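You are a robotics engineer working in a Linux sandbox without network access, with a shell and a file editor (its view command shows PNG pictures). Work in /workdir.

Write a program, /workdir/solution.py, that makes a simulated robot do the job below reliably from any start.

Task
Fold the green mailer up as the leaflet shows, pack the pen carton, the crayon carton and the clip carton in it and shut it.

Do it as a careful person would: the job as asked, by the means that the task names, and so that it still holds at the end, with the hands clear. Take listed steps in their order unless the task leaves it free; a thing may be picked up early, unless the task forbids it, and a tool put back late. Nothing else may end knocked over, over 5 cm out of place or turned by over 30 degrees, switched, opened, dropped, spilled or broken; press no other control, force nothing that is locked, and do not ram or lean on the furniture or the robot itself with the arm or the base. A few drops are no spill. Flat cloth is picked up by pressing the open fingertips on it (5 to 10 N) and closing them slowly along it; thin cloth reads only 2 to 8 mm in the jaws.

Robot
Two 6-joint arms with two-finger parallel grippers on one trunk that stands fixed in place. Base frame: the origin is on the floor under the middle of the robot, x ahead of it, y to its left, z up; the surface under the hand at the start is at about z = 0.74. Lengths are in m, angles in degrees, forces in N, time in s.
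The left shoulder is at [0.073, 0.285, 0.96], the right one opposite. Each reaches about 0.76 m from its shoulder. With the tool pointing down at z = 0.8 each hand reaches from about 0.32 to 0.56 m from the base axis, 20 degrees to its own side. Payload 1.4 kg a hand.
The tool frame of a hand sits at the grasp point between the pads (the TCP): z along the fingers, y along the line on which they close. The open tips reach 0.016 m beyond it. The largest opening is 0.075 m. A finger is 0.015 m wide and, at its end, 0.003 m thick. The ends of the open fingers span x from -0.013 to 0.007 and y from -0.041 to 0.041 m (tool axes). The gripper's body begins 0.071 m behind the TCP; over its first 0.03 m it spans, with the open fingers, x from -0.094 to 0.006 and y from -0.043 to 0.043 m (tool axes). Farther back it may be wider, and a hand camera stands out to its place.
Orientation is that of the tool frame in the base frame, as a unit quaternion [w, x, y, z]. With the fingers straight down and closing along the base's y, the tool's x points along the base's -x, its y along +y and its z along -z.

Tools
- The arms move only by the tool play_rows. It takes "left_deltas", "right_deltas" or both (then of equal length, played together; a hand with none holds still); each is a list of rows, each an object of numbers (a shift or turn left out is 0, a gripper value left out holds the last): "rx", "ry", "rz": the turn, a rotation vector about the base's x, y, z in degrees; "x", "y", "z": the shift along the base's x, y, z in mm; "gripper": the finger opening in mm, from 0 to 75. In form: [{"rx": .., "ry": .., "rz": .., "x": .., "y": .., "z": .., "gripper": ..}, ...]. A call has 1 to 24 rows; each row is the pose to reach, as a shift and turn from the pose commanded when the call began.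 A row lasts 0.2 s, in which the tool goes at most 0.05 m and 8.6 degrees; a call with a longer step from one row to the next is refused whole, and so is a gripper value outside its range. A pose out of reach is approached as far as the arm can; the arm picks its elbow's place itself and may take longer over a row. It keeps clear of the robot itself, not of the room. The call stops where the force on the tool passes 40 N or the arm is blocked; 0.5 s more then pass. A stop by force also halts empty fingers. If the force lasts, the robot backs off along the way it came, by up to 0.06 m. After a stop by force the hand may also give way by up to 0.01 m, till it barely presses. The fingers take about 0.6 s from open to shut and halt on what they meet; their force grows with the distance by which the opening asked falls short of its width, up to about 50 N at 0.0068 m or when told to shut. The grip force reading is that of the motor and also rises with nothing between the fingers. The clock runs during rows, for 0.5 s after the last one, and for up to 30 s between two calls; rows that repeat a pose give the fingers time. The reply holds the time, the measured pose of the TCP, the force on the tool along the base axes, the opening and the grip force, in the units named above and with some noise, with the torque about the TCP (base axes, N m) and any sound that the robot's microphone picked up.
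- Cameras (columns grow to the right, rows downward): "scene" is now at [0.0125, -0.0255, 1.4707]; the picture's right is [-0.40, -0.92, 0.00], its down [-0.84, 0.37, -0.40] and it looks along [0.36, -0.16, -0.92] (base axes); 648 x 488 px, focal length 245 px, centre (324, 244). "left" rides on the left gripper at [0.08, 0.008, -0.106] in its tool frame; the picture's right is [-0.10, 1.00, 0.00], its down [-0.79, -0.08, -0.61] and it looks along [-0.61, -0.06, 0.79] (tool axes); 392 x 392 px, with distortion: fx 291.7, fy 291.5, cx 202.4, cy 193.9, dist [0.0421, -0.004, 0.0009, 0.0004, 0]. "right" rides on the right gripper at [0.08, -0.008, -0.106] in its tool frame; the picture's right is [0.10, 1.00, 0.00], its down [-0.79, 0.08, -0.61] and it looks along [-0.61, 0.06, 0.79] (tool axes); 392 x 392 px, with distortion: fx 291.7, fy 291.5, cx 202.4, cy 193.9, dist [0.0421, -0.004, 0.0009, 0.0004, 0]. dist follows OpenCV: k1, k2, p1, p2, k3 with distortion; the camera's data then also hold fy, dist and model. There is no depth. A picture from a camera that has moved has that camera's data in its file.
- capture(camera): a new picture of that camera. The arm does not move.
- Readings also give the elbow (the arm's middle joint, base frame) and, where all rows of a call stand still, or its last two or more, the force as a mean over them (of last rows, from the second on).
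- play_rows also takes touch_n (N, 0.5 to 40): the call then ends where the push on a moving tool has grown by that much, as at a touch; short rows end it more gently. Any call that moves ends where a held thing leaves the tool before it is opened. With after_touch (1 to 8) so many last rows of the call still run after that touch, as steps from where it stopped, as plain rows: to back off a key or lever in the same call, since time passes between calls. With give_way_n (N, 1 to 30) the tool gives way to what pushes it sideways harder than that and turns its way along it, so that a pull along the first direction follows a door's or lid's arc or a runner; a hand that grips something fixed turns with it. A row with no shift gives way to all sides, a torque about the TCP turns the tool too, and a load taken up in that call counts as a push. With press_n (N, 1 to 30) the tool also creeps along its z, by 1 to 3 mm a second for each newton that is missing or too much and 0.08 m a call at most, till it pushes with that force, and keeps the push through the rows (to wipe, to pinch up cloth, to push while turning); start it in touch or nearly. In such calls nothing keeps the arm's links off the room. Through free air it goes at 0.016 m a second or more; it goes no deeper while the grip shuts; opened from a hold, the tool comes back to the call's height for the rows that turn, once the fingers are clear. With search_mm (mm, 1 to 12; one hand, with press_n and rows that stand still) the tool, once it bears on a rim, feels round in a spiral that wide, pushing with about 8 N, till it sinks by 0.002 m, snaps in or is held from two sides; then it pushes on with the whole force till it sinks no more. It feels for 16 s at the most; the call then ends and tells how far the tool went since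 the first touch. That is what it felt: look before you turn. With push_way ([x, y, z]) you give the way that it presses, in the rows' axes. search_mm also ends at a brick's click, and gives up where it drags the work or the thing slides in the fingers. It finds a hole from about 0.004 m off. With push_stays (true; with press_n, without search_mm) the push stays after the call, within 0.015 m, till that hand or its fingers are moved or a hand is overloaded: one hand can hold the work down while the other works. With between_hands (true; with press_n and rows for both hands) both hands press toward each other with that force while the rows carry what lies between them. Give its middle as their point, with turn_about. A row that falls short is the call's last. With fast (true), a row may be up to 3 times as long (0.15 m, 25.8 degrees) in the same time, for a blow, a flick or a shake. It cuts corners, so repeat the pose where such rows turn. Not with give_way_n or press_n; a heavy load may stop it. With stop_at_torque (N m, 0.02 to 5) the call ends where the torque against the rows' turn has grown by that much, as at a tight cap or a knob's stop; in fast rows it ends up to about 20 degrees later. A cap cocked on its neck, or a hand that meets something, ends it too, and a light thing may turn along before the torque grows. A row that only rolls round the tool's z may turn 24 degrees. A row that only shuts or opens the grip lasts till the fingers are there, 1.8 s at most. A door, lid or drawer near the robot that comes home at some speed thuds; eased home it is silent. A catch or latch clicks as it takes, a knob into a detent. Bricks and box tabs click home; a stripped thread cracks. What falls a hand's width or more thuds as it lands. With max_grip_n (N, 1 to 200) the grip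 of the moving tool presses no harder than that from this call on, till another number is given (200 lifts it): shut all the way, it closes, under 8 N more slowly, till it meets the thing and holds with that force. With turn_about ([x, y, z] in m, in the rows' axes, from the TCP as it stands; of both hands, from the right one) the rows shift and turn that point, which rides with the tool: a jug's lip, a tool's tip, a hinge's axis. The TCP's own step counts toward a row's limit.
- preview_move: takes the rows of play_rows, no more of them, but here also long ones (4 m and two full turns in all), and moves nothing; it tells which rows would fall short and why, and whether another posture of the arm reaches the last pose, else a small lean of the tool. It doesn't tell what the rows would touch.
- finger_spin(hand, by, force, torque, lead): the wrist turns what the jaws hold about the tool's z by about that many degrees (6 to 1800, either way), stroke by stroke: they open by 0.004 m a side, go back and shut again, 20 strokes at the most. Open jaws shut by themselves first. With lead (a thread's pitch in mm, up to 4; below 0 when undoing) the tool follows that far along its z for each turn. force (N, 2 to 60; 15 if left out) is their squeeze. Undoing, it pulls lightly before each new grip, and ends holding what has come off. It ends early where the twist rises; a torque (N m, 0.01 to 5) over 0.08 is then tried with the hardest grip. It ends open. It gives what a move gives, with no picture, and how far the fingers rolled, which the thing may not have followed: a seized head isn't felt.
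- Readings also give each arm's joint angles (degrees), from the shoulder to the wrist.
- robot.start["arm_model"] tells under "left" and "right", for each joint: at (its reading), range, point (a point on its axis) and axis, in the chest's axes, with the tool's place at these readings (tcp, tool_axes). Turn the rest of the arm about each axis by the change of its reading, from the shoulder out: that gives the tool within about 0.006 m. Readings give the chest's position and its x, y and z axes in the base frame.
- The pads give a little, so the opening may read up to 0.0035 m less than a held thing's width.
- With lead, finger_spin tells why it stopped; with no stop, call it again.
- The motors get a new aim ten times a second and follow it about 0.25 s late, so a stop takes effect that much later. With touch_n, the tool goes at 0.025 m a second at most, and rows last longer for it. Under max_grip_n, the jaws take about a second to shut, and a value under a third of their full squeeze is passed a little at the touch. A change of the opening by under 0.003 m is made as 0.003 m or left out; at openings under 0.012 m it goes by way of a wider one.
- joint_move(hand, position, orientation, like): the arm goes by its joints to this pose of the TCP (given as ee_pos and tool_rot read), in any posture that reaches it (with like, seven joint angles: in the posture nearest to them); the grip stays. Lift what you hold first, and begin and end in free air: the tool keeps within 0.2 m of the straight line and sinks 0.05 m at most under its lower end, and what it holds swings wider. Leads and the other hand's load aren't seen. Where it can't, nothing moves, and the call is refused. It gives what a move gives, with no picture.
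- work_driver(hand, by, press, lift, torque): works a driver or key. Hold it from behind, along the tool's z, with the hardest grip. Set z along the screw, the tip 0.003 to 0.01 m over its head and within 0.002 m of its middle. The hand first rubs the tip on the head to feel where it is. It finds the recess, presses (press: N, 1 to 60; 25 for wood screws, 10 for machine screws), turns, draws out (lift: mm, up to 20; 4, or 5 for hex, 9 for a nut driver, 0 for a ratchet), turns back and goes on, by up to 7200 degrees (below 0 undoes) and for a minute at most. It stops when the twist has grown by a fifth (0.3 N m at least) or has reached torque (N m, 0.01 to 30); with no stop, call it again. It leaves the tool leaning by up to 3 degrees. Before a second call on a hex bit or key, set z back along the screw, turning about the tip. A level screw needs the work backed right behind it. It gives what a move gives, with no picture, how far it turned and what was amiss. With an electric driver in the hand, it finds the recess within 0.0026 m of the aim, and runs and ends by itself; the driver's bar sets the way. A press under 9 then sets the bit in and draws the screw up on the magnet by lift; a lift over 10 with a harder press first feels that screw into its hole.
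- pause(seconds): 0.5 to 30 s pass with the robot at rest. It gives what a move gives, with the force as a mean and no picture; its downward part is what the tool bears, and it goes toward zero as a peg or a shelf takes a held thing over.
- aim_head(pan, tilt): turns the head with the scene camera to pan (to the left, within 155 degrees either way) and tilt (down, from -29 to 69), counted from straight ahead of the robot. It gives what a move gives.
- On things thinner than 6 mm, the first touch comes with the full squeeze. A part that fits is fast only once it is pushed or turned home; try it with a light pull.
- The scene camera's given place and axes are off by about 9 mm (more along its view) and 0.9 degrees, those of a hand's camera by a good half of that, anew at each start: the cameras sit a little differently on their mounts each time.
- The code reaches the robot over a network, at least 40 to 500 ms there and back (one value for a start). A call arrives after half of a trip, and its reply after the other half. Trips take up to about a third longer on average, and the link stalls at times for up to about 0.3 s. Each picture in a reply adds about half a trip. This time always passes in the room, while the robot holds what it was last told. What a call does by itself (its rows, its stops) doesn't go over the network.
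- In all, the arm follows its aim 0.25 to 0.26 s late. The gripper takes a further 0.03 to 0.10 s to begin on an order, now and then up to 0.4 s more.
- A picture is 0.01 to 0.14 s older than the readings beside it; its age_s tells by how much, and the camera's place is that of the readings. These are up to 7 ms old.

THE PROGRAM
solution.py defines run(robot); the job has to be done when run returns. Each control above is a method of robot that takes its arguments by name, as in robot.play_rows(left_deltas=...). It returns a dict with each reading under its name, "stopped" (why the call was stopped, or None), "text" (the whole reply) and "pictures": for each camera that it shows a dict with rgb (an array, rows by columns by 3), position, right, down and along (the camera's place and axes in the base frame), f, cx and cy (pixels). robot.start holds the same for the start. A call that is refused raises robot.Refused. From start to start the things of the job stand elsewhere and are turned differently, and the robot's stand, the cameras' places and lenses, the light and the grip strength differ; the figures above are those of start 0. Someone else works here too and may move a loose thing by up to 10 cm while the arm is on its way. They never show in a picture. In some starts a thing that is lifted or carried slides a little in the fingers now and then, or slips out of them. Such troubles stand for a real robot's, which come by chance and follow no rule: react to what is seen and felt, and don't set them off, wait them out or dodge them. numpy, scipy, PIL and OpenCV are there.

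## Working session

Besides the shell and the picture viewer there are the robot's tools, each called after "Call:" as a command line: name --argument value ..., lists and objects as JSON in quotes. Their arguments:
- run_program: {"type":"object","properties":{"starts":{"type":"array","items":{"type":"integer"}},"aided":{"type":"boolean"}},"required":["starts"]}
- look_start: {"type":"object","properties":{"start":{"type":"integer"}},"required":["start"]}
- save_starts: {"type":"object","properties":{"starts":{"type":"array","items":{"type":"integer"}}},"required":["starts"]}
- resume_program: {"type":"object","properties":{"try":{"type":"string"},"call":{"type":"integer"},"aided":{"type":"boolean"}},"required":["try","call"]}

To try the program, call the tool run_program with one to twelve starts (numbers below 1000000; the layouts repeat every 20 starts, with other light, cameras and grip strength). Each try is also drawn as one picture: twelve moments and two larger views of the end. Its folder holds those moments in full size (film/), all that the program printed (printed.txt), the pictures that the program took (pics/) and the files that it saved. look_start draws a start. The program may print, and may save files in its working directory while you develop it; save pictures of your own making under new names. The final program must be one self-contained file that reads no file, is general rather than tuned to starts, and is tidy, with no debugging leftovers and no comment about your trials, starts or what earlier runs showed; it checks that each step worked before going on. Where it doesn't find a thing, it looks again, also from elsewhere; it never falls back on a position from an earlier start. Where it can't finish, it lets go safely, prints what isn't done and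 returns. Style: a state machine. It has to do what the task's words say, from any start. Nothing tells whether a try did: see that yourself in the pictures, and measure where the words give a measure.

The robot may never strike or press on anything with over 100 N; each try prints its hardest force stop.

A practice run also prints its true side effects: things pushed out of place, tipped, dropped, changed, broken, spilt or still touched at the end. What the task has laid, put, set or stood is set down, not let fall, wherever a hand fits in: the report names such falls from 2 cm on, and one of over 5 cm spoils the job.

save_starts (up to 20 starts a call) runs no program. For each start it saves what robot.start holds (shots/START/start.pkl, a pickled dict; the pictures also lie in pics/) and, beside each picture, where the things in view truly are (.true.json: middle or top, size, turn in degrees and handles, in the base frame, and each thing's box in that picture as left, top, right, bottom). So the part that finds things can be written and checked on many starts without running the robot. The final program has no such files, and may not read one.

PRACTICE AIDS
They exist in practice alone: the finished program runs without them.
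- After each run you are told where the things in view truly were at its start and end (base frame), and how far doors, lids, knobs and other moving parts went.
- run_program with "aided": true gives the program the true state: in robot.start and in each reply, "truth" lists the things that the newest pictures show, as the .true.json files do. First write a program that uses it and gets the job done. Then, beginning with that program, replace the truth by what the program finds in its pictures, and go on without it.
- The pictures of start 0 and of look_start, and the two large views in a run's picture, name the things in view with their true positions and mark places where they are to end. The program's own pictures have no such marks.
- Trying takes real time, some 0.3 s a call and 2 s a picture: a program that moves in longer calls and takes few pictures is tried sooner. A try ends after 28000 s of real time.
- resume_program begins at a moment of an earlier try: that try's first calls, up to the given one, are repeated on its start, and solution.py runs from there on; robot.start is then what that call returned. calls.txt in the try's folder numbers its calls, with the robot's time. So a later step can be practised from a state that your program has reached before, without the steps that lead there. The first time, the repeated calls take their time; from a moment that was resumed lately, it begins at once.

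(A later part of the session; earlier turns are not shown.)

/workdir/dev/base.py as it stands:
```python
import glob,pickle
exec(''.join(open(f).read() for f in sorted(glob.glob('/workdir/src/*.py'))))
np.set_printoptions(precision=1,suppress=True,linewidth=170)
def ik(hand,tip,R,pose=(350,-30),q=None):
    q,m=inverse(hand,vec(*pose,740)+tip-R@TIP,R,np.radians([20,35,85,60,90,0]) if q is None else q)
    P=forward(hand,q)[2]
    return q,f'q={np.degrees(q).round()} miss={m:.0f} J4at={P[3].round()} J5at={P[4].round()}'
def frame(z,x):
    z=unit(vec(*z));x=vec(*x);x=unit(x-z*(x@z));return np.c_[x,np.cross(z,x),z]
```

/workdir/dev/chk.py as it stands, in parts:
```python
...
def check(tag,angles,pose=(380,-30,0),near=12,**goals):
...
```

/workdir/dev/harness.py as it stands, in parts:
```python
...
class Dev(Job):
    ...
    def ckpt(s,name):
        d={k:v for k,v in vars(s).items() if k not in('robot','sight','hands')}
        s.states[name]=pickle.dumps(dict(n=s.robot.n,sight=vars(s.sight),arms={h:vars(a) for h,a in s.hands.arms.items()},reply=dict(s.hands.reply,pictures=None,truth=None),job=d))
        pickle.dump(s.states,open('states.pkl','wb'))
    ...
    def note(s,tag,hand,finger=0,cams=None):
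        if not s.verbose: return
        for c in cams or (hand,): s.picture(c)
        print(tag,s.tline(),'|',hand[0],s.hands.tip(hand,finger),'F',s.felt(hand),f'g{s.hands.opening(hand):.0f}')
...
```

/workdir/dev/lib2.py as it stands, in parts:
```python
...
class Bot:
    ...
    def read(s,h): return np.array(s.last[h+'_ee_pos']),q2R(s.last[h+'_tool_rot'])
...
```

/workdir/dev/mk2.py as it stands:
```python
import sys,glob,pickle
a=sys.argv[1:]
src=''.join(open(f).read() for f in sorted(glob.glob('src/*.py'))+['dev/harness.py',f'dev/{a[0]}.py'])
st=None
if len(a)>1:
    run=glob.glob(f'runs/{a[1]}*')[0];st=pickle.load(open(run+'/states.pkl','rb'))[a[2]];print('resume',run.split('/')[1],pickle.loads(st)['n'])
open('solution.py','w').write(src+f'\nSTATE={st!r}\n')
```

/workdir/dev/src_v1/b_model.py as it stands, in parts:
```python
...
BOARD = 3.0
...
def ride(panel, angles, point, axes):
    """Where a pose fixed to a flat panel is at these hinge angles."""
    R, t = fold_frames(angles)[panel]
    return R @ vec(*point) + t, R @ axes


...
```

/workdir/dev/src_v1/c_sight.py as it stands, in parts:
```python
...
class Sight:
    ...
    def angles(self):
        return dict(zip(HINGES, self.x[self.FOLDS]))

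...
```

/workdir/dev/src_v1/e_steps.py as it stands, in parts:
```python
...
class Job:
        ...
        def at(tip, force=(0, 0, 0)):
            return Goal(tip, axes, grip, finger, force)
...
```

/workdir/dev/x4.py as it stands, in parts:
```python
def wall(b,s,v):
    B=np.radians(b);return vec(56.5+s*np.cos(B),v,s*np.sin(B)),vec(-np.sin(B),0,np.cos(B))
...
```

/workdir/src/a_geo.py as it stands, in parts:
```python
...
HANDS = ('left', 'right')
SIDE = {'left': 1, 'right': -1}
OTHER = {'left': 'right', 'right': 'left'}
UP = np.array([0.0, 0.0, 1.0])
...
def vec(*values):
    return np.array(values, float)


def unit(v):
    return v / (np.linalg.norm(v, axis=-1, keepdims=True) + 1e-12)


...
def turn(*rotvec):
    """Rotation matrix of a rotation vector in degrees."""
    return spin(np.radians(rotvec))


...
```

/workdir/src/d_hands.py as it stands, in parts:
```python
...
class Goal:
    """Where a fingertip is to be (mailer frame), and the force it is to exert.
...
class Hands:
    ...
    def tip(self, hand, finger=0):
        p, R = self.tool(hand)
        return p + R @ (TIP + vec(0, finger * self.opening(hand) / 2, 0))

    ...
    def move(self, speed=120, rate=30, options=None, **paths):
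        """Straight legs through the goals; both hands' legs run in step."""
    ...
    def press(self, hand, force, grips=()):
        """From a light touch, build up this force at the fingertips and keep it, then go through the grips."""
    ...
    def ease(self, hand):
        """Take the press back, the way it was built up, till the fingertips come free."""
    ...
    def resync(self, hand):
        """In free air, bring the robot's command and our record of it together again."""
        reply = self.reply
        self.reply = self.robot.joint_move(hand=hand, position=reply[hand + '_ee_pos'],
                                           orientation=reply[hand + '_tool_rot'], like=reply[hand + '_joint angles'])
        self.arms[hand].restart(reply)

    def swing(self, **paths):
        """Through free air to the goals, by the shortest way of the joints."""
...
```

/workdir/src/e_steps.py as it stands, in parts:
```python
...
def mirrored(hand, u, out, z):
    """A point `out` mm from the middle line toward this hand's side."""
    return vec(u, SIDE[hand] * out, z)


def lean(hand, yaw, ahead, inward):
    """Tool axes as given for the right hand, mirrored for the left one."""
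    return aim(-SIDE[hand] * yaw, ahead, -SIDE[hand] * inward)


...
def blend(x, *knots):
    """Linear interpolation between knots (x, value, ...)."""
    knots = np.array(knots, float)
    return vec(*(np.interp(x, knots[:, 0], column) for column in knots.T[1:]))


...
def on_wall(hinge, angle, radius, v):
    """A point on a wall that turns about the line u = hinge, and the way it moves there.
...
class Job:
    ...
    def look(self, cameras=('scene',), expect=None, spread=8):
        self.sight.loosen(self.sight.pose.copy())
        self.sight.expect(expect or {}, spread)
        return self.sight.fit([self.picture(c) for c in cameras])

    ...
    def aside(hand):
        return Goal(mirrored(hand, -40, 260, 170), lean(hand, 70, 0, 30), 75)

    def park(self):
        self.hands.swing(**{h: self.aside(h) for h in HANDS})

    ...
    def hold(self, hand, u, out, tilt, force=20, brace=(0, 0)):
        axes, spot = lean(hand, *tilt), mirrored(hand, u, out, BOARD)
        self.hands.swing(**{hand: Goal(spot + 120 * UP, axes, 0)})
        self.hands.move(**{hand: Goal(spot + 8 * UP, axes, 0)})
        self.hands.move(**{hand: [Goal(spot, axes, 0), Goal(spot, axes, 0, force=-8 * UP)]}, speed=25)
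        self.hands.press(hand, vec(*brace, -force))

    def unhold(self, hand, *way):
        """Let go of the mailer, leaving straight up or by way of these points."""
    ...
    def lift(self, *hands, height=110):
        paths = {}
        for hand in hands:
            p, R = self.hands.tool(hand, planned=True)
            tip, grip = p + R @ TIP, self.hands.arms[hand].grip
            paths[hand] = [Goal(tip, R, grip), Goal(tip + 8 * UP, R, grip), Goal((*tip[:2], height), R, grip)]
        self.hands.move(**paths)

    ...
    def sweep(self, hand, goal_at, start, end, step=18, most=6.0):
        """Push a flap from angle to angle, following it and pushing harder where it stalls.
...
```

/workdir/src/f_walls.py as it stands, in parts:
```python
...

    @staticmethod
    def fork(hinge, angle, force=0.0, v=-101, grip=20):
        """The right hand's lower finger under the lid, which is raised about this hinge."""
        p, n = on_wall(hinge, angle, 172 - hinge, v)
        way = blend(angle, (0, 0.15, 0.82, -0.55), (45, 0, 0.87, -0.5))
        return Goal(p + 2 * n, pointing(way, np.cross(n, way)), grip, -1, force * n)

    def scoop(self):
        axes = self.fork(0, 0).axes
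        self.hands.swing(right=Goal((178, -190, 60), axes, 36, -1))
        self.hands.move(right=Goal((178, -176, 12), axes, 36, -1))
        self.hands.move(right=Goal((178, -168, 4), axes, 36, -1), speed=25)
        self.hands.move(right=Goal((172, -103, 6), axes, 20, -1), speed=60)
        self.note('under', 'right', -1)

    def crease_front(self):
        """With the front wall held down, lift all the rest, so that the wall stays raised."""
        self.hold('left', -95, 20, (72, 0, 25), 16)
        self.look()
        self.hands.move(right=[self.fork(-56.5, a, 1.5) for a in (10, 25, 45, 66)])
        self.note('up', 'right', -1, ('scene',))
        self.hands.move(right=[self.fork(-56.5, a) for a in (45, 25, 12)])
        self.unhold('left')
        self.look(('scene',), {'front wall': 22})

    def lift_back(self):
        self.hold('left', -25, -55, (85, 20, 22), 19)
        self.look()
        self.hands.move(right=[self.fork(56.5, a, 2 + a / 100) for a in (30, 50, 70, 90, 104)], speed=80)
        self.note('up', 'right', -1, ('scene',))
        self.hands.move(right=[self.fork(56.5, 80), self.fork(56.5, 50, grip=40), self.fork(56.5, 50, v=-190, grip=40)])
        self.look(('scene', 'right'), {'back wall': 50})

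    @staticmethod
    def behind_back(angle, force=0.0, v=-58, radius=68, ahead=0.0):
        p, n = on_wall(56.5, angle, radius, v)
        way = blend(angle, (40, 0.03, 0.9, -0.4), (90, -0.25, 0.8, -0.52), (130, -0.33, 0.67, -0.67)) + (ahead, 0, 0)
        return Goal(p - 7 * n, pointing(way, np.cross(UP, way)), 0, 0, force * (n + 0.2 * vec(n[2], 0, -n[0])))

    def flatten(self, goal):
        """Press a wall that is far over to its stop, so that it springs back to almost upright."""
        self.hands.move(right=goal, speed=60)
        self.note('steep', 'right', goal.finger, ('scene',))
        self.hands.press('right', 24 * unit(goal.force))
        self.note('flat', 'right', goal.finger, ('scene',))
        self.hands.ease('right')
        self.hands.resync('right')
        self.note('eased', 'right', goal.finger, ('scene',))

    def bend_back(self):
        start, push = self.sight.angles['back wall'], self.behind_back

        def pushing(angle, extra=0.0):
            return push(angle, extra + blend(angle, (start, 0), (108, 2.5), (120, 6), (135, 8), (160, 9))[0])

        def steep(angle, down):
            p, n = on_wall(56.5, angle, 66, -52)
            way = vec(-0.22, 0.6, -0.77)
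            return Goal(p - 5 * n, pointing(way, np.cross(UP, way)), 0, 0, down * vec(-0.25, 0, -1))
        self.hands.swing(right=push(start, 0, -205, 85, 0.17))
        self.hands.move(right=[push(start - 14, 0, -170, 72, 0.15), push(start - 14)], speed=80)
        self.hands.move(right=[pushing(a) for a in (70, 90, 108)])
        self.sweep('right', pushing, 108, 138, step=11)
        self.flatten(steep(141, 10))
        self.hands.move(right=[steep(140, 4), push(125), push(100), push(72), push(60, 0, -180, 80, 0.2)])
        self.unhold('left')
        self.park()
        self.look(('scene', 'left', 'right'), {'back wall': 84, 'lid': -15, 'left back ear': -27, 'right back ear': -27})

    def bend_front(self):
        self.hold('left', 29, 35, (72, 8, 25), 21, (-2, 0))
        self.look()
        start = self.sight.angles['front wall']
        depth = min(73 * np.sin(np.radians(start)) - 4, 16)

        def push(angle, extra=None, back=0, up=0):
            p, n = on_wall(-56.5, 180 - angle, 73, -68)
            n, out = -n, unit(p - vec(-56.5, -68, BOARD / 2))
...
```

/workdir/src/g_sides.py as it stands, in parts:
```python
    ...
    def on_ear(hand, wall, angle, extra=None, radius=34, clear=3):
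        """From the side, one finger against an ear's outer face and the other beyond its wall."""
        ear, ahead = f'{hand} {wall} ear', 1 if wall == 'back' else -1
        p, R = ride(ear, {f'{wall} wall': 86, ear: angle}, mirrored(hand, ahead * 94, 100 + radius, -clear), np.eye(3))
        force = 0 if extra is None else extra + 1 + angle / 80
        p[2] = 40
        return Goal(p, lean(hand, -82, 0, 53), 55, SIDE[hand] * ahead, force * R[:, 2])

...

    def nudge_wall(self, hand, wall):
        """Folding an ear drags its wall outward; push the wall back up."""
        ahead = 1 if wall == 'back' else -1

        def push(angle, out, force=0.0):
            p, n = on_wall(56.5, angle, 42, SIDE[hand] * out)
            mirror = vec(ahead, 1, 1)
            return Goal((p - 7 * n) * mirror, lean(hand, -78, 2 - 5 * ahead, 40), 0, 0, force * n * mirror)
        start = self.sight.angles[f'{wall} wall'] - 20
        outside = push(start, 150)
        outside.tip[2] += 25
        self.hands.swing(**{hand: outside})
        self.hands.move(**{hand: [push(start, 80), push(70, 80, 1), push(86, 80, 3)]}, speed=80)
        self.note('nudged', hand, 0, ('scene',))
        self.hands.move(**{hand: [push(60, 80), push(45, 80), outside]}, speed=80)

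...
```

```bash
cd /workdir && cp -r src dev/src_v2 && python - <<'E'
s=open('src/f_walls.py').read()
a=s.index('    def flatten(');b=s.index('    def bend_back(')
s=s[:a]+s[b:]
a=s.index('\n        def steep(');b=s.index('        self.hands.swing(right=push(start, 0, -205')
s=s[:a]+s[b:]
s=s.replace('''        self.flatten(steep(141, 10))
        self.hands.move(right=[steep(140, 4), push(125), ''','''        self.hands.move(right=[push(125), ''')
s=s.replace("{'back wall': 84, 'lid': -15, 'left back ear': -27, 'right back ear': -27}","{'back wall': 68, 'lid': -12}")
s=s[:s.index('    def bend_front(')]
s+='''    @staticmethod
    def on_front(angle, radius, pitch, grip, force=(0, 0, 0)):
        """The right hand's near pad on the front wall's outer face; pitch is the wall angle that the fingers lie at."""
        p, n = on_wall(-56.5, 180 - angle, radius, -55)
        return Goal(p + 1.5 * n, turn(0, pitch - 90, 0) @ lean('right', 90, 0, 26), grip, 1, force)

    def raise_front(self):
        """Push the front wall up by its edge and take it between the fingers."""
        self.hold('left', 15, -30, (80, 8, 30), 18, (-2, 0))
        self.look()
        start = self.sight.angles['front wall']
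        depth = min(73 * np.sin(np.radians(start)) - 4, 16)

        def push(angle, loaded=True, back=0, up=0):
            p, n = on_wall(-56.5, 180 - angle, 73, -55)
            out = unit(p - vec(-56.5, -55, BOARD / 2))
            normal, radial = blend(angle, (start, 0, 2.5), (start + 15, 2.5, 3.5), (50, 3.6, 2.5), (70, 4, 2))
            goal = self.on_front(angle, 73, 70, 50, loaded * (-normal * n - radial * out))
            goal.tip += depth * goal.axes[:, 2] - vec(back, 0, -up)
            return goal
        self.hands.swing(right=push(start, False, 10, 50))
        self.hands.move(right=push(start, False, 10), speed=60)
        self.hands.move(right=[push(start, False), push(start)], speed=50)
        self.note('engaged', 'right', 1)
        self.hands.move(right=[push(a) for a in np.linspace(start, 72, 7)[1:]])
        self.note('up', 'right', 1, ('scene', 'right'))
        self.hands.move(right=[self.on_front(72, 46, 72, 12, (3, 0, -7)), self.on_front(72, 46, 72, 0, (0, 0, -7))], speed=25)
        self.note('gripped', 'right', 1, ('scene', 'right'))
        self.unhold('left')

    def bend_front(self):
        """Bend the gripped front wall to its stop, so that it springs back to almost upright."""
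        def gripped(angle):
            return self.on_front(angle, 46, angle + 3, 0, -9 * UP)

        def pressed(angle, pitch, grip, down):
            return self.on_front(angle, 50, pitch, grip, down * vec(0.22, 0, -1))
        self.hands.move(right=[gripped(a) for a in (85, 100, 115, 127)], rate=20)
        self.note('over', 'right', 1, ('scene', 'right'))
        self.hands.move(right=[pressed(132, 122, 14, 12), pressed(138, 100, 30, 12), pressed(143, 85, 36, 12)], rate=20)
        self.note('pressed', 'right', 1, ('scene', 'right'))
        self.hands.press('right', vec(3, 0, -21))
        self.note('flat', 'right', 1, ('scene', 'right'))
        self.hands.ease('right')
        self.note('eased', 'right', 1, ('scene',))
        self.hands.move(right=[self.on_front(110, 66, 80, 40), self.on_front(95, 90, 80, 40), self.on_front(90, 130, 80, 40)], speed=50)
        self.hands.resync('right')
        self.park()
        self.look(('scene', 'left', 'right'), {'front wall': 84, 'left front ear': -27, 'right front ear': -27})
'''
open('src/f_walls.py','w').write(s)
E
cat > dev/z16.py <<'E'
def job(j):
    j.raise_front();j.ckpt('gripped')
    j.bend_front();j.ckpt('front')
E
cat > dev/k11.py <<'E'
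exec(open('dev/chk.py').read())
L=Goal((15,-30,3),lean('left',80,8,30),0,0,(-2,0,-18))
for th in (21,45,72):
    check(f'th{th}',{'front wall':th,'back wall':68,'lid':-12,'right lid wing':20},(382,-45,0),near=10,right=Job.on_front(th,50,70,50),left=L)
E
python dev/k11.py;python dev/mk2.py z16 040 dragged
```

```text
th21: [r f+1>fw:1 tip+1>fw:0] [l] gap 8/8 (corner-root)
th45: [r f+1>fw:0 tip+1>fw:0] [l] gap 6/-9 (corner-tip)
th72: [r f+1>fw:0 tip+1>fw:0] [l] gap 11/-7 (corner-tip)
resume 040_start8 133
```

```bash
cd /workdir && cat > dev/k11.py <<'E'
exec(open('dev/chk.py').read())
def R(th,v):
    g=Job.on_front(th,50,70,50,(3,0,-3));g.tip[1]=v;return g
for v,rv in((-15,-65),(0,-65)):
 for u,ah,inw in((30,8,30),(30,-5,30),(30,0,40),(30,-10,20)):
    L=Goal((u,v,3),lean('left',80,ah,inw),0,0,(-2,0,-17))
    check(f'{v} {rv} {u} {ah} {inw}',{'front wall':72,'back wall':68,'lid':-12,'right lid wing':20},(382,-45,0),near=10,right=R(72,rv),left=L)
E
python dev/k11.py| sed 's/tip[-+]1>fw:[0-9]*//g; s/f[-+]1>fw:[0-9]*//g; s/  */ /g'
```

```text
-15 -65 30 8 30: [r ] [l] gap 26/6 (corner-tip)
-15 -65 30 -5 30: [r ] [l body>bw:3 body>lid:4] gap 37/13 (corner-tip)
-15 -65 30 0 40: [r ] [l camz30 body>bw:7 body>lid:9] gap 47/26 (corner-tip)
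-15 -65 30 -10 20: [r ] [l body>bw:4 body>lid:0] gap 35/24 (corner-tip)
0 -65 30 8 30: [r ] [l] gap 33/20 (corner-tip)
0 -65 30 -5 30: [r ] [l body>bw:3 body>lid:4] gap 48/24 (corner-tip)
0 -65 30 0 40: [r ] [l camz30 body>bw:7 body>lid:9] gap 44/40 (corner-tip)
0 -65 30 -10 20: [r ] [l body>bw:4 body>lid:0] gap 42/24 (corner-tip)
```

```bash
cd /workdir && sed -i "s/self.hold('left', 15, -30, (80, 8, 30), 18, (-2, 0))/self.hold('left', 22, -5, (80, 1, 36), 18, (-2, 0))/; s/radius, -55)/radius, -63)/; s/73, -55)/73, -63)/; s/vec(-56.5, -55, BOARD/vec(-56.5, -63, BOARD/" src/f_walls.py && cat > dev/k11.py <<'E'
exec(open('dev/chk.py').read())
L=Goal((22,-5,3),lean('left',80,1,36),0,0,(-2,0,-18))
for th in (21,45,72):
    check(f'th{th}',{'front wall':th,'back wall':68,'lid':-12,'right lid wing':20},(382,-45,0),near=10,right=Job.on_front(th,50,70,50,(3,0,-3)),left=L)
for th,pitch,g in((127,130,0),(132,122,14),(138,100,30),(143,85,36),(158,85,36)):
    check(f'th{th}',{'front wall':th,'back wall':68,'lid':-12,'right lid wing':20},(382,-45,0),near=10,right=Job.on_front(th,50,pitch,g,(3,0,-12)))
E
python dev/k11.py| sed 's/tip[-+]1>fw:[0-9]*//g; s/  */ /g';python dev/mk2.py z16 040 dragged
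```

```text
th21: [r f+1>fw:1 ] [l] gap 48/42 (corner-corner)
th45: [r f+1>fw:0 ] [l] gap 47/32 (corner-tip)
th72: [r f+1>fw:0 ] [l] gap 43/26 (corner-tip)
th127: [r J4lim7 f+1>fw:0 f-1>fw:0 ]
th132: [r f+1>fw:2 f-1>fw:7 ]
th138: [r f+1>fw:7 ]
th143: [r f+1>fw:10 ]
th158: [r ]
resume 040_start8 133
```

Call:
resume_program --try "040_start8" --call 133 --aided true

```text
start 8: the program ran to its end; ended at 228 s after 26 calls; force stops 0; side effects: pen mailer front is still touched; picture: runs/059_start8/film.png
truly, at the start (base frame, m): green mailer middle [0.373, -0.047, 0.741], turned -86.0 degrees; pen carton middle [0.566, 0.187, 0.748], turned -64.0 degrees; green mailer inside top [0.377, -0.047, 0.743], turned -86.0 degrees; crayon carton middle [0.404, 0.281, 0.748], turned -97.0 degrees; clip carton middle [0.422, -0.38, 0.749], turned -116.0 degrees; green mailer right front ear middle [0.291, -0.179, 0.741], turned to -0.0 degrees (shut 90.0, open 0.0); green mailer front wall middle [0.28, -0.054, 0.741], turned to 0.0 degrees (shut 90.0, open 0.0); green mailer right outer wall middle [0.383, -0.187, 0.741], turned to -0.0 degrees (shut 90.0, open 0.0); green mailer right wall top middle [0.386, -0.226, 0.741], turned to 0.0 degrees (shut 90.0, open 0.0); green mailer right inner wall middle [0.389, -0.265, 0.741], turned to 0.0 degrees (shut 90.0, open 0.0); green mailer right back ear middle [0.473, -0.165, 0.741], turned to 0.0 degrees (shut 90.0, open 0.0); green mailer back wall middle [0.466, -0.04, 0.741], turned to -0.0 degrees (shut 90.0, open 0.0); green mailer left front ear middle [0.272, 0.071, 0.741], turned to -0.0 degrees (shut 90.0, open 0.0); green mailer left outer wall middle [0.363, 0.093, 0.741], turned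 to -0.0 degrees (shut 90.0, open 0.0); green mailer right lid wing middle [0.565, -0.152, 0.741], turned to 0.0 degrees (shut 90.0, open 0.0); green mailer left back ear middle [0.455, 0.085, 0.741], turned to 0.0 degrees (shut 90.0, open 0.0)
truly, at the end (base frame, m): green mailer middle [0.388, -0.05, 0.742], turned -89.0 degrees; pen carton middle [0.566, 0.187, 0.748], turned -64.0 degrees; green mailer inside top [0.392, -0.05, 0.743], turned -89.0 degrees; crayon carton middle [0.404, 0.281, 0.748], turned -97.0 degrees; clip carton middle [0.422, -0.38, 0.749], turned -116.0 degrees; green mailer right front ear middle [0.331, -0.176, 0.776], turned to -0.0 degrees (shut 90.0, open 0.0); green mailer front wall middle [0.329, -0.051, 0.778], turned to 84.7 degrees (shut 90.0, open 0.0); green mailer lid middle [0.501, -0.048, 0.855], turned to -13.6 degrees (shut 90.0, open 0.0); green mailer back wall middle [0.458, -0.049, 0.776], turned to 69.4 degrees (shut 90.0, open 0.0); green mailer right outer wall middle [0.391, -0.19, 0.742], turned to 0.1 degrees (shut 90.0, open 0.0); green mailer right wall top middle [0.392, -0.23, 0.742], turned to 0.0 degrees (shut 90.0, open 0.0); green mailer left lid wing middle [0.499, 0.071, 0.855], turned to 0.2 degrees (shut 90.0, open 0.0); green mailer right back ear middle [0.46, -0.174, 0.774], turned to -1.0 degrees (shut 90.0, open 0.0); green mailer right lid wing middle [0.496, -0.166, 0.86], turned to 20.0 degrees (shut 90.0, open 0.0); green mailer tuck flap middle [0.551, -0.047, 0.928], turned to -1.3 degrees (shut 90.0, open 0.0); green mailer left back ear middle [0.455, 0.076, 0.774], turned to -1.0 degrees (shut 90.0, open 0.0)
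truly, parts that move: green mailer right front ear turns from 90 (shut) to 0 (open) degrees: -0 at the start, -0 to -0 on the way, -0 at the end; green mailer front wall turns from 90 (shut) to 0 (open) degrees: 0 at the start, 0 to 84.7 on the way, 84.7 at the end; green mailer right outer wall turns from 90 (shut) to 0 (open) degrees: -0 at the start, -0 to 0.6 on the way, 0.1 at the end; green mailer right wall top turns from 90 (shut) to 0 (open) degrees: 0 at the start, 0 to 0 on the way, 0 at the end; green mailer right inner wall turns from 90 (shut) to 0 (open) degrees: 0 at the start, 0 to 0 on the way, -0 at the end; green mailer right back ear turns from 90 (shut) to 0 (open) degrees: 0 at the start, -11.5 to 1.4 on the way, -1 at the end; green mailer back wall turns from 90 (shut) to 0 (open) degrees: -0 at the start, -0 to 140.7 on the way, 69.4 at the end; green mailer left front ear turns from 90 (shut) to 0 (open) degrees: -0 at the start, -0 to 0.1 on the way, 0.1 at the end
  look bw=70 fw=21 lid=-14 @385,-45,1 | est [377.5 -33.4   2.6] 0.83 tf~-3 rlw~21
engaged bw=70 fw=24 lid=-14 @386,-45,1 | r [-116.6  -57.3   13.2] F [ 2.9  1.  -3.5] g50
up bw=69 fw=69 lid=-14 rlw=20 @389,-48,2 | r [-70.9 -61.4  54.3] F [2.4 0.2 1.7] g50
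gripped bw=69 fw=69 lid=-14 @390,-49,2 | r [-69.1 -69.6  42.9] F [-3.8 -0.5  0.2] g3
  !! 159 {'right hand out of reach, approached as far as the arm can': 'row 5 (row 5: the arm would meet the other arm; short by 0.009 m and 3.0 degrees)'}
TROUBLE a move was broken off: row 5 (row 5: the arm would meet the other arm; short by 0.009 m and 3.0 degrees)
```

```bash
cd /workdir && python - <<'E'
s=open('src/f_walls.py').read()
s=s.replace("""        self.hands.move(right=[gripped(a) for a""","""        self.hands.swing(left=self.aside('left'))
        self.hands.move(right=[gripped(a) for a""")
open('src/f_walls.py','w').write(s)
E
cat > dev/z16.py <<'E'
def job(j):
    j.bend_front();j.ckpt('front')
E
python dev/mk2.py z16 059 gripped
```

```text
resume 059_start8 158
```

Call:
resume_program --try "059_start8" --call 158 --aided true

```text
start 8: the program ran to its end; ended at 251 s after 18 calls; force stops 0; side effects: none; picture: runs/060_start8/film.png
truly, at the start (base frame, m): green mailer middle [0.373, -0.047, 0.741], turned -86.0 degrees; pen carton middle [0.566, 0.187, 0.748], turned -64.0 degrees; green mailer inside top [0.377, -0.047, 0.743], turned -86.0 degrees; crayon carton middle [0.404, 0.281, 0.748], turned -97.0 degrees; clip carton middle [0.422, -0.38, 0.749], turned -116.0 degrees; green mailer right front ear middle [0.291, -0.179, 0.741], turned to -0.0 degrees (shut 90.0, open 0.0); green mailer front wall middle [0.28, -0.054, 0.741], turned to 0.0 degrees (shut 90.0, open 0.0); green mailer right outer wall middle [0.383, -0.187, 0.741], turned to -0.0 degrees (shut 90.0, open 0.0); green mailer right wall top middle [0.386, -0.226, 0.741], turned to 0.0 degrees (shut 90.0, open 0.0); green mailer right inner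 wall middle [0.389, -0.265, 0.741], turned to 0.0 degrees (shut 90.0, open 0.0); green mailer right back ear middle [0.473, -0.165, 0.741], turned to 0.0 degrees (shut 90.0, open 0.0); green mailer back wall middle [0.466, -0.04, 0.741], turned to -0.0 degrees (shut 90.0, open 0.0); green mailer left front ear middle [0.272, 0.071, 0.741], turned to -0.0 degrees (shut 90.0, open 0.0); green mailer left outer wall middle [0.363, 0.093, 0.741], turned to -0.0 degrees (shut 90.0, open 0.0); green mailer right lid wing middle [0.565, -0.152, 0.741], turned to 0.0 degrees (shut 90.0, open 0.0); green mailer left back ear middle [0.455, 0.085, 0.741], turned to 0.0 degrees (shut 90.0, open 0.0)
truly, at the end (base frame, m): green mailer middle [0.449, -0.042, 0.741], turned -88.0 degrees; pen carton middle [0.566, 0.187, 0.748], turned -64.0 degrees; green mailer inside top [0.453, -0.042, 0.743], turned -88.0 degrees; crayon carton middle [0.404, 0.281, 0.748], turned -97.0 degrees; clip carton middle [0.422, -0.38, 0.749], turned -116.0 degrees; green mailer left front ear middle [0.374, 0.08, 0.774], turned to 0.1 degrees (shut 90.0, open 0.0); green mailer right front ear middle [0.383, -0.17, 0.774], turned to -0.0 degrees (shut 90.0, open 0.0); green mailer left inner wall middle [0.441, 0.177, 0.742], turned to 0.0 degrees (shut 90.0, open 0.0); green mailer right inner wall middle [0.457, -0.261, 0.742], turned to -0.0 degrees (shut 90.0, open 0.0); green mailer left wall top middle [0.442, 0.138, 0.742], turned to 0.0 degrees (shut 90.0, open 0.0); green mailer right wall top middle [0.456, -0.222, 0.742], turned to 0.0 degrees (shut 90.0, open 0.0); green mailer left outer wall middle [0.444, 0.098, 0.741], turned to 0.0 degrees (shut 90.0, open 0.0); green mailer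 right outer wall middle [0.454, -0.182, 0.742], turned to 0.0 degrees (shut 90.0, open 0.0); green mailer left back ear middle [0.519, 0.086, 0.772], turned to -1.0 degrees (shut 90.0, open 0.0); green mailer right back ear middle [0.528, -0.165, 0.772], turned to -1.0 degrees (shut 90.0, open 0.0); green mailer left lid wing middle [0.576, 0.082, 0.844], turned to 0.2 degrees (shut 90.0, open 0.0)
truly, parts that move: green mailer right front ear turns from 90 (shut) to 0 (open) degrees: -0 at the start, -0 to -0 on the way, -0 at the end; green mailer front wall turns from 90 (shut) to 0 (open) degrees: 0 at the start, 0 to 128.2 on the way, 67.3 at the end; green mailer right outer wall turns from 90 (shut) to 0 (open) degrees: -0 at the start, -0 to 0.3 on the way, 0 at the end; green mailer right wall top turns from 90 (shut) to 0 (open) degrees: 0 at the start, 0 to 0 on the way, 0 at the end; green mailer right inner wall turns from 90 (shut) to 0 (open) degrees: 0 at the start, 0 to 0 on the way, -0 at the end; green mailer right back ear turns from 90 (shut) to 0 (open) degrees: 0 at the start, -1 to 0 on the way, -1 at the end; green mailer back wall turns from 90 (shut) to 0 (open) degrees: -0 at the start, -0 to 69.8 on the way, 60 at the end; green mailer left front ear turns from 90 (shut) to 0 (open) degrees: -0 at the start, -0 to 0.1 on the way, 0.1 at the end
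over bw=56 fw=128 lid=-14 rlw=20 @389,-50,1 | r [-25.6 -70.   37.9] F [ 0.5  1.5 -4.6] g3
pressed bw=60 fw=68 rlw=20 @449,-42,2 | r [-20.3 -81.5  11.6] F [ 0.3  0.1 -0.5] g36
flat bw=60 fw=67 rlw=20 @449,-42,2 | r [-24.9 -89.3   1.4] F [-7.7 -6.2 11.6] g36
eased bw=60 fw=67 rlw=20 @449,-42,2 | r [-24.9 -88.5  12.2] F [0. 0. 0.] g36
  look  @449,-42,2 | est [381.1 -31.8   3. ] 0.02 fw~84 bw~71 lid~-13 tf~-3 rlw~21
```

```bash
cd /workdir && python - <<'E'
s=open('src/f_walls.py').read()
s=s[:s.index('    def bend_front(')]
s+='''    def bend_front(self):
        """Bend the gripped front wall to its stop, so that it springs back to almost upright."""
        def gripped(angle, grip=0, down=9):
            return self.on_front(angle, 46, angle + 1, grip, -down * UP)
        self.hands.swing(left=self.aside('left'))
        self.hands.move(right=[gripped(a) for a in (85, 100, 120)], rate=20)
        self.note('over', 'right', 1, ('scene',))
        self.hands.press('right', vec(1, 0, -22))
        self.note('pressed', 'right', 1, ('scene',))
        self.hands.press('right', vec(1, 0, -22), np.repeat((6, 9, 12, 15, 18, 21, 24), 3))
        self.note('opened', 'right', 1, ('scene', 'right'))
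        self.ckpt('opened')
        p, n = on_wall(-56.5, 180 - 148, 60, 70)
        axes = lean('left', 90, 12, 20)
        self.hands.swing(left=Goal(p + 90 * UP, axes, 0))
        self.hands.move(left=Goal(p + 14 * UP, axes, 0))
        self.hands.move(left=[Goal(p, axes, 0), Goal(p, axes, 0, force=-8 * UP)], speed=25)
        self.hands.press('left', vec(2, 0, -20))
        self.note('flat', 'left', 0, ('scene', 'right'))
        self.unhold('left')
        self.hands.swing(left=self.aside('left'))
        self.note('left off', 'right', 1, ('scene',))
        self.hands.press('right', vec(1, 0, -14), np.repeat((18, 12, 6, 0), 2))
        self.note('shut', 'right', 1, ('scene',))
        self.hands.ease('right')
        self.note('eased', 'right', 1, ('scene',))
        self.hands.move(right=[gripped(a, 0, 5) for a in (110, 88)], rate=20)
        self.hands.move(right=[gripped(88, 0, 0), gripped(86, 30, 0)])
        self.lift('right', height=120)
        self.hands.resync('right')
        self.park()
        self.look(('scene', 'left', 'right'), {'front wall': 84, 'left front ear': -27, 'right front ear': -27})
'''
open('src/f_walls.py','w').write(s)
E
cat > dev/k11.py <<'E'
exec(open('dev/chk.py').read())
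for th,pitch,g in((120,121,0),(148,121,20),(158,121,24)):
    p, n = on_wall(-56.5, 180 - max(th,148), 60, 70)
    check(f'th{th}',{'front wall':th,'back wall':68,'lid':-12,'right lid wing':20},(382,-45,0),near=10,right=Job.on_front(th,46,pitch,g,(1,0,-22)),left=Goal(p,lean('left',90,12,20),0,0,(2,0,-20)))
E
python dev/k11.py| sed 's/tip[-+]1>fw:[0-9]*//g; s/  */ /g';python dev/mk2.py z16 059 gripped
```

```text
th120: [r f+1>fw:0 f-1>fw:0 ] [l f+1>fw:6 f-1>fw:0] gap 27/27 (corner-corner)
th148: [r body>rlw:3 f+1>fw:5 f-1>fw:5 root>rlw:2 ] [l f+1>fw:8 ] gap 11/11 (corner-corner)
th158: [r body>bw:3 body>lid:2 body>rbe:5 body>rlw:0 f+1>fw:7 f-1>bw:6 f-1>fw:5 f-1>lid:7 f-1>rbe:5 f-1>rlw:8 root>lid:3 root>rlw:3 ] [l f+1>fw:10 ] gap 10/10 (corner-corner)
resume 059_start8 158
```

```bash
cd /workdir && sed -i "s/for a in (85, 100, 120)\]/for a in (85, 100, 116)]/; s/180 - 148, 60, 70)/180 - 148, 60, 82)/; s/lean('left', 90, 12, 20)/lean('left', 90, 12, 33)/; s/np.repeat((6, 9, 12, 15, 18, 21, 24), 3)/np.repeat((6, 9, 12, 15, 18, 22, 26), 3)/" src/f_walls.py; sed -i "s/121/117/g; s/60, 70)/60, 82)/; s/90,12,20/90,12,33/" dev/k11.py; python dev/k11.py| sed 's/tip[-+]1>fw:[0-9]*//g; s/  */ /g';python dev/mk2.py z16 059 gripped
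```

```text
th120: [r f+1>fw:1 f-1>fw:1 ] [l f+1>fw:6 f+1>lfe:7 f-1>fw:0 f-1>lfe:0] gap 59/59 (corner-corner)
th148: [r body>rlw:9 f+1>fw:6 f-1>fw:3 root>rlw:10 ] [l f+1>fw:5 f+1>lfe:6 f-1>fw:8 f-1>lfe:9 tip+1>lfe:6 tip-1>lfe:7] gap 50/50 (corner-corner)
th158: [r body>bw:9 body>lid:9 body>rbe:10 body>rlw:2 f+1>fw:7 f-1>fw:4 root>rlw:0 ] [l f+1>fw:7 f+1>lfe:7 f-1>fw:8 f-1>lfe:9 tip+1>lfe:7 tip-1>lfe:7] gap 50/50 (corner-corner)
resume 059_start8 158
```

Call:
resume_program --try "059_start8" --call 158 --aided true

```text
start 8: the program ran to its end; ended at 257 s after 13 calls; force stops 0; side effects: pen mailer is still touched; pen mailer front is still touched; pen mailer right dust is still touched; picture: runs/061_start8/film.png
truly, at the start (base frame, m): green mailer middle [0.373, -0.047, 0.741], turned -86.0 degrees; pen carton middle [0.566, 0.187, 0.748], turned -64.0 degrees; green mailer inside top [0.377, -0.047, 0.743], turned -86.0 degrees; crayon carton middle [0.404, 0.281, 0.748], turned -97.0 degrees; clip carton middle [0.422, -0.38, 0.749], turned -116.0 degrees; green mailer right front ear middle [0.291, -0.179, 0.741], turned to -0.0 degrees (shut 90.0, open 0.0); green mailer front wall middle [0.28, -0.054, 0.741], turned to 0.0 degrees (shut 90.0, open 0.0); green mailer right outer wall middle [0.383, -0.187, 0.741], turned to -0.0 degrees (shut 90.0, open 0.0); green mailer right wall top middle [0.386, -0.226, 0.741], turned to 0.0 degrees (shut 90.0, open 0.0); green mailer right inner wall middle [0.389, -0.265, 0.741], turned to 0.0 degrees (shut 90.0, open 0.0); green mailer right back ear middle [0.473, -0.165, 0.741], turned to 0.0 degrees (shut 90.0, open 0.0); green mailer back wall middle [0.466, -0.04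, 0.741], turned to -0.0 degrees (shut 90.0, open 0.0); green mailer left front ear middle [0.272, 0.071, 0.741], turned to -0.0 degrees (shut 90.0, open 0.0); green mailer left outer wall middle [0.363, 0.093, 0.741], turned to -0.0 degrees (shut 90.0, open 0.0); green mailer right lid wing middle [0.565, -0.152, 0.741], turned to 0.0 degrees (shut 90.0, open 0.0); green mailer left back ear middle [0.455, 0.085, 0.741], turned to 0.0 degrees (shut 90.0, open 0.0)
truly, at the end (base frame, m): green mailer middle [0.412, -0.052, 0.741], turned -87.0 degrees; pen carton middle [0.566, 0.187, 0.748], turned -64.0 degrees; green mailer inside top [0.416, -0.052, 0.743], turned -87.0 degrees; crayon carton middle [0.404, 0.281, 0.748], turned -97.0 degrees; clip carton middle [0.422, -0.38, 0.749], turned -116.0 degrees; green mailer right front ear middle [0.373, -0.179, 0.775], turned to -0.0 degrees (shut 90.0, open 0.0); green mailer left front ear middle [0.362, 0.071, 0.774], turned to 1.1 degrees (shut 90.0, open 0.0); green mailer left outer wall middle [0.406, 0.088, 0.742], turned to -0.0 degrees (shut 90.0, open 0.0); green mailer front wall middle [0.368, -0.054, 0.776], turned to 109.3 degrees (shut 90.0, open 0.0); green mailer left back ear middle [0.482, 0.077, 0.771], turned to -1.0 degrees (shut 90.0, open 0.0); green mailer right outer wall middle [0.418, -0.192, 0.742], turned to 0.2 degrees (shut 90.0, open 0.0); green mailer left wall top middle [0.404, 0.128, 0.742], turned to 0.1 degrees (shut 90.0, open 0.0); green mailer right wall top middle [0.42, -0.231, 0.742], turned to -0.0 degrees (shut 90.0, open 0.0); green mailer back wall middle [0.488, -0.048, 0.772], turned to 57.6 degrees (shut 90.0, open 0.0); green mailer left inner wall middle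 [0.402, 0.167, 0.742], turned to -0.0 degrees (shut 90.0, open 0.0); green mailer right back ear middle [0.493, -0.173, 0.771], turned to -1.0 degrees (shut 90.0, open 0.0)
truly, parts that move: green mailer right front ear turns from 90 (shut) to 0 (open) degrees: -0 at the start, -0 to -0 on the way, -0 at the end; green mailer front wall turns from 90 (shut) to 0 (open) degrees: 0 at the start, 0 to 120.9 on the way, 109.3 at the end; green mailer right outer wall turns from 90 (shut) to 0 (open) degrees: -0 at the start, -0 to 0.2 on the way, 0.2 at the end; green mailer right wall top turns from 90 (shut) to 0 (open) degrees: 0 at the start, 0 to 0 on the way, -0 at the end; green mailer right inner wall turns from 90 (shut) to 0 (open) degrees: 0 at the start, -0.1 to 0 on the way, -0.1 at the end; green mailer right back ear turns from 90 (shut) to 0 (open) degrees: 0 at the start, -1 to 0 on the way, -1 at the end; green mailer back wall turns from 90 (shut) to 0 (open) degrees: -0 at the start, -0 to 69.4 on the way, 57.6 at the end; green mailer left front ear turns from 90 (shut) to 0 (open) degrees: -0 at the start, -1.7 to 1.7 on the way, 1.1 at the end
over bw=69 fw=116 lid=-14 rlw=20 @388,-50,1 | r [-34.7 -69.7  42.3] F [ 0.4  1.4 -6.4] g3
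pressed bw=68 fw=121 lid=-14 rlw=20 @392,-53,-2 | r [-28.5 -71.7  38.4] F [ -4.3   4.7 -20.9] g3
opened bw=59 fw=108 rlw=17 @412,-52,3 | r [-39.4 -76.4  17.5] F [ -9.2   7.1 -29.2] g25
  !! 171 {'stopped in row 16 (left hand)': 'the arm was blocked (hand on something outside); the commanded pose is now the measured one'}
TROUBLE a move was broken off: stopped in row 16 (left hand): the arm was blocked (hand on something outside); the commanded pose is now the measured one
```

```bash
cd /workdir && python - <<'E'
s=open('src/g_sides.py').read()
a=s.index('    @staticmethod\n    def on_ear');b=s.index('    def nudge_wall')
s=s[:a]+'''    def on_ear(self, hand, wall, angle, extra=None, radius=34, clear=3):
        """From the side, one finger against an ear's outer face and the other beyond its wall."""
        ear, ahead = f'{hand} {wall} ear', 1 if wall == 'back' else -1
        rise = self.sight.angles[f'{wall} wall']
        p, R = ride(ear, {f'{wall} wall': rise, ear: angle}, mirrored(hand, ahead * 96, 100 + radius, -clear), np.eye(3))
        force = 0 if extra is None else extra + 1 + angle / 80
        axes = turn(0, ahead * (90 - rise), 0) @ lean(hand, -90, 0, 53)
        return Goal(p, axes, 55, SIDE[hand] * ahead, force * R[:, 2])

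    def fold_ear(self, hand, wall):
        """Push an ear round the corner and pinch it flat onto its wall."""
        def push(angle, extra):
            return self.on_ear(hand, wall, angle, extra)

        def astride(out, grip, inward):
            p = ride(f'{wall} wall', self.sight.angles, mirrored(hand, ahead * 95, out, 0), np.eye(3))[0]
            return Goal(p, outside.axes, grip, -outside.finger, mirrored(hand, 0, -inward, 0))
        ahead, start = 1 if wall == 'back' else -1, self.sight.angles[f'{hand} {wall} ear']
        outside = self.on_ear(hand, wall, start, radius=75, clear=30)
        outside.tip[2] += 25
        self.hands.swing(**{hand: outside})
        self.hands.move(**{hand: [self.on_ear(hand, wall, start, clear=20)]}, speed=80)
        self.note('behind', hand, outside.finger, ('scene',))
        self.hands.move(**{hand: [push(a, 0) for a in np.linspace(start, 90, 6)[1:]]}, speed=80)
        self.note('in', hand, outside.finger, ('scene',))
        self.sweep(hand, push, 90, 126, step=36)
        self.hands.move(**{hand: [astride(80, 25, 2.5), astride(80, 5, 1), astride(80, 5, 0)]}, speed=30)
        self.note('pinched', hand, -outside.finger, ('scene', hand))
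        self.hands.move(**{hand: [astride(84, 30, 0), astride(92, 45, 0), astride(135, 45, 0)]}, speed=50)

'''+s[b:]
open('src/g_sides.py','w').write(s)
E
cat > dev/k11.py <<'E'
exec(open('dev/chk.py').read())
J=Job.__new__(Job);J.sight=type('S',(),{})();A={'front wall':68,'back wall':68,'lid':-12,'right lid wing':20};J.sight.angles=A
for h in HANDS:
 for w in('front','back'):
  for a,c in((0,20),(60,3),(126,3)):
    check(f'{h[0]}{w[0]}{a}',dict(A,**{f'{h} {w} ear':a}),(382,-35,3),near=4,**{h:J.on_ear(h,w,a,0,clear=c),OTHER[h]:Goal(mirrored(OTHER[h],0,45,3),lean(OTHER[h],80,5,25),0,0,(0,0,-18))})
E
python dev/k11.py| sed 's/tip[-+]1>[a-z]*:[0-9]*//g; s/  */ /g'
```

```text
lf0: [l J6lim7 robot-3 bodyz-17] [r] gap 172/147 (tip-corner)
lf60: [l J6lim7 robot16 bodyz1 ] [r] gap 135/116 (tip-corner)
lf126: [l IK 9.]: [ 22. 43. 156. -63. 51. 118.]] [r]
lb0: [l bodyz-17] [r] gap 156/155 (tip-corner)
lb60: [l bodyz1 ] [r] gap 131/126 (tip-corner)
lb126: [l J6lim5 bodyz2 cam>llw:4 ] [r] gap 102/92 (tip-corner)
rf0: [r robot34 bodyz-17] [l] gap 147/141 (corner-tip)
rf60: [r bodyz1 ] [l] gap 117/114 (corner-tip)
rf126: [r bodyz2 ] [l] gap 90/83 (corner-tip)
rb0: [r IK 0.]: [ -4. 118. 2. 88. 40. 78.]] [l]
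rb60: [r bodyz1 ] [l] gap 142/137 (tip-tip)
rb126: [r bodyz2 ] [l] gap 108/107 (tip-tip)
```

```bash
cd /workdir && python - <<'E'
s=open('src/g_sides.py').read()
s=s.replace("        axes = turn(0, ahead * (90 - rise), 0) @ lean(hand, -90, 0, 53)\n","""        pitch = ahead * (90 - rise) * blend(angle, (0, 0.3), (120, 0.9))[0]
        axes = turn(0, pitch, 0) @ (lean(hand, -90, 0, 47) if wall == 'back' else lean(hand, 90, 0, 25))
        p[2] = max(p[2], 42)
""").replace("return Goal(p, axes, 55, SIDE[hand] * ahead, force","return Goal(p, axes, 55, SIDE[hand], force")
s=s.replace("return Goal(p, outside.axes, grip, -outside.finger,","return Goal(p, push(126, 0).axes, grip, -outside.finger,").replace("ahead * 95, out","ahead * 97, out")
open('src/g_sides.py','w').write(s)
E
python dev/k11.py| sed 's/tip[-+]1>[a-z]*:[0-9]*//g; s/  */ /g'; python - <<'E'
import os;os.chdir('/workdir');exec(open('dev/base.py').read())
for h in HANDS: print(h,lean(h,-90,0,47)[:,1]*SIDE[h],lean(h,90,0,25)[:,1]*SIDE[h])
E
```

```text
lf0: [l robot19] [r] gap 78/77 (corner-corner)
lf60: [l f+1>lfe:0 ] [r] gap 59/59 (corner-corner)
lf126: [l f+1>lfe:0 ] [r] gap 39/39 (corner-corner)
lb0: [l bodyz25] [r] gap 152/150 (tip-corner)
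lb60: [l bodyz23 ] [r] gap 133/127 (tip-corner)
lb126: [l J6lim6 bodyz17 body>llw:2 ] [r] gap 104/94 (tip-corner)
rf0: [r robot38] [l] gap 74/73 (corner-corner)
rf60: [r f-1>rfe:0 ] [l] gap 57/57 (corner-corner)
rf126: [r f-1>rfe:0 ] [l] gap 35/35 (corner-corner)
rb0: [r bodyz25] [l] gap 169/166 (corner-tip)
rb60: [r bodyz23 ] [l] gap 142/135 (corner-tip)
rb126: [r bodyz17 ] [l] gap 110/109 (tip-tip)
left [-1.  0. -0.] [ 1.  0. -0.]
right [-1. -0. -0.] [ 1. -0. -0.]
```

```bash
cd /workdir && cat > dev/z17.py <<'E'
def job(j):
    H=j.hands
    for h in ('left','right'):
        o=OTHER[h]
        j.hold(o,0,45,(80,5,25),18,(0,2*SIDE[h]));j.look()
        for w in ('front','back'):
            j.fold_ear(h,w);j.look(('scene',h),{f'{h} {w} ear':90})
        if h=='left': j.unhold(o);j.park();j.ckpt('lears')
    j.ckpt('ears')
E
python dev/mk2.py z17 040 front
```

```text
resume 040_start8 166
```

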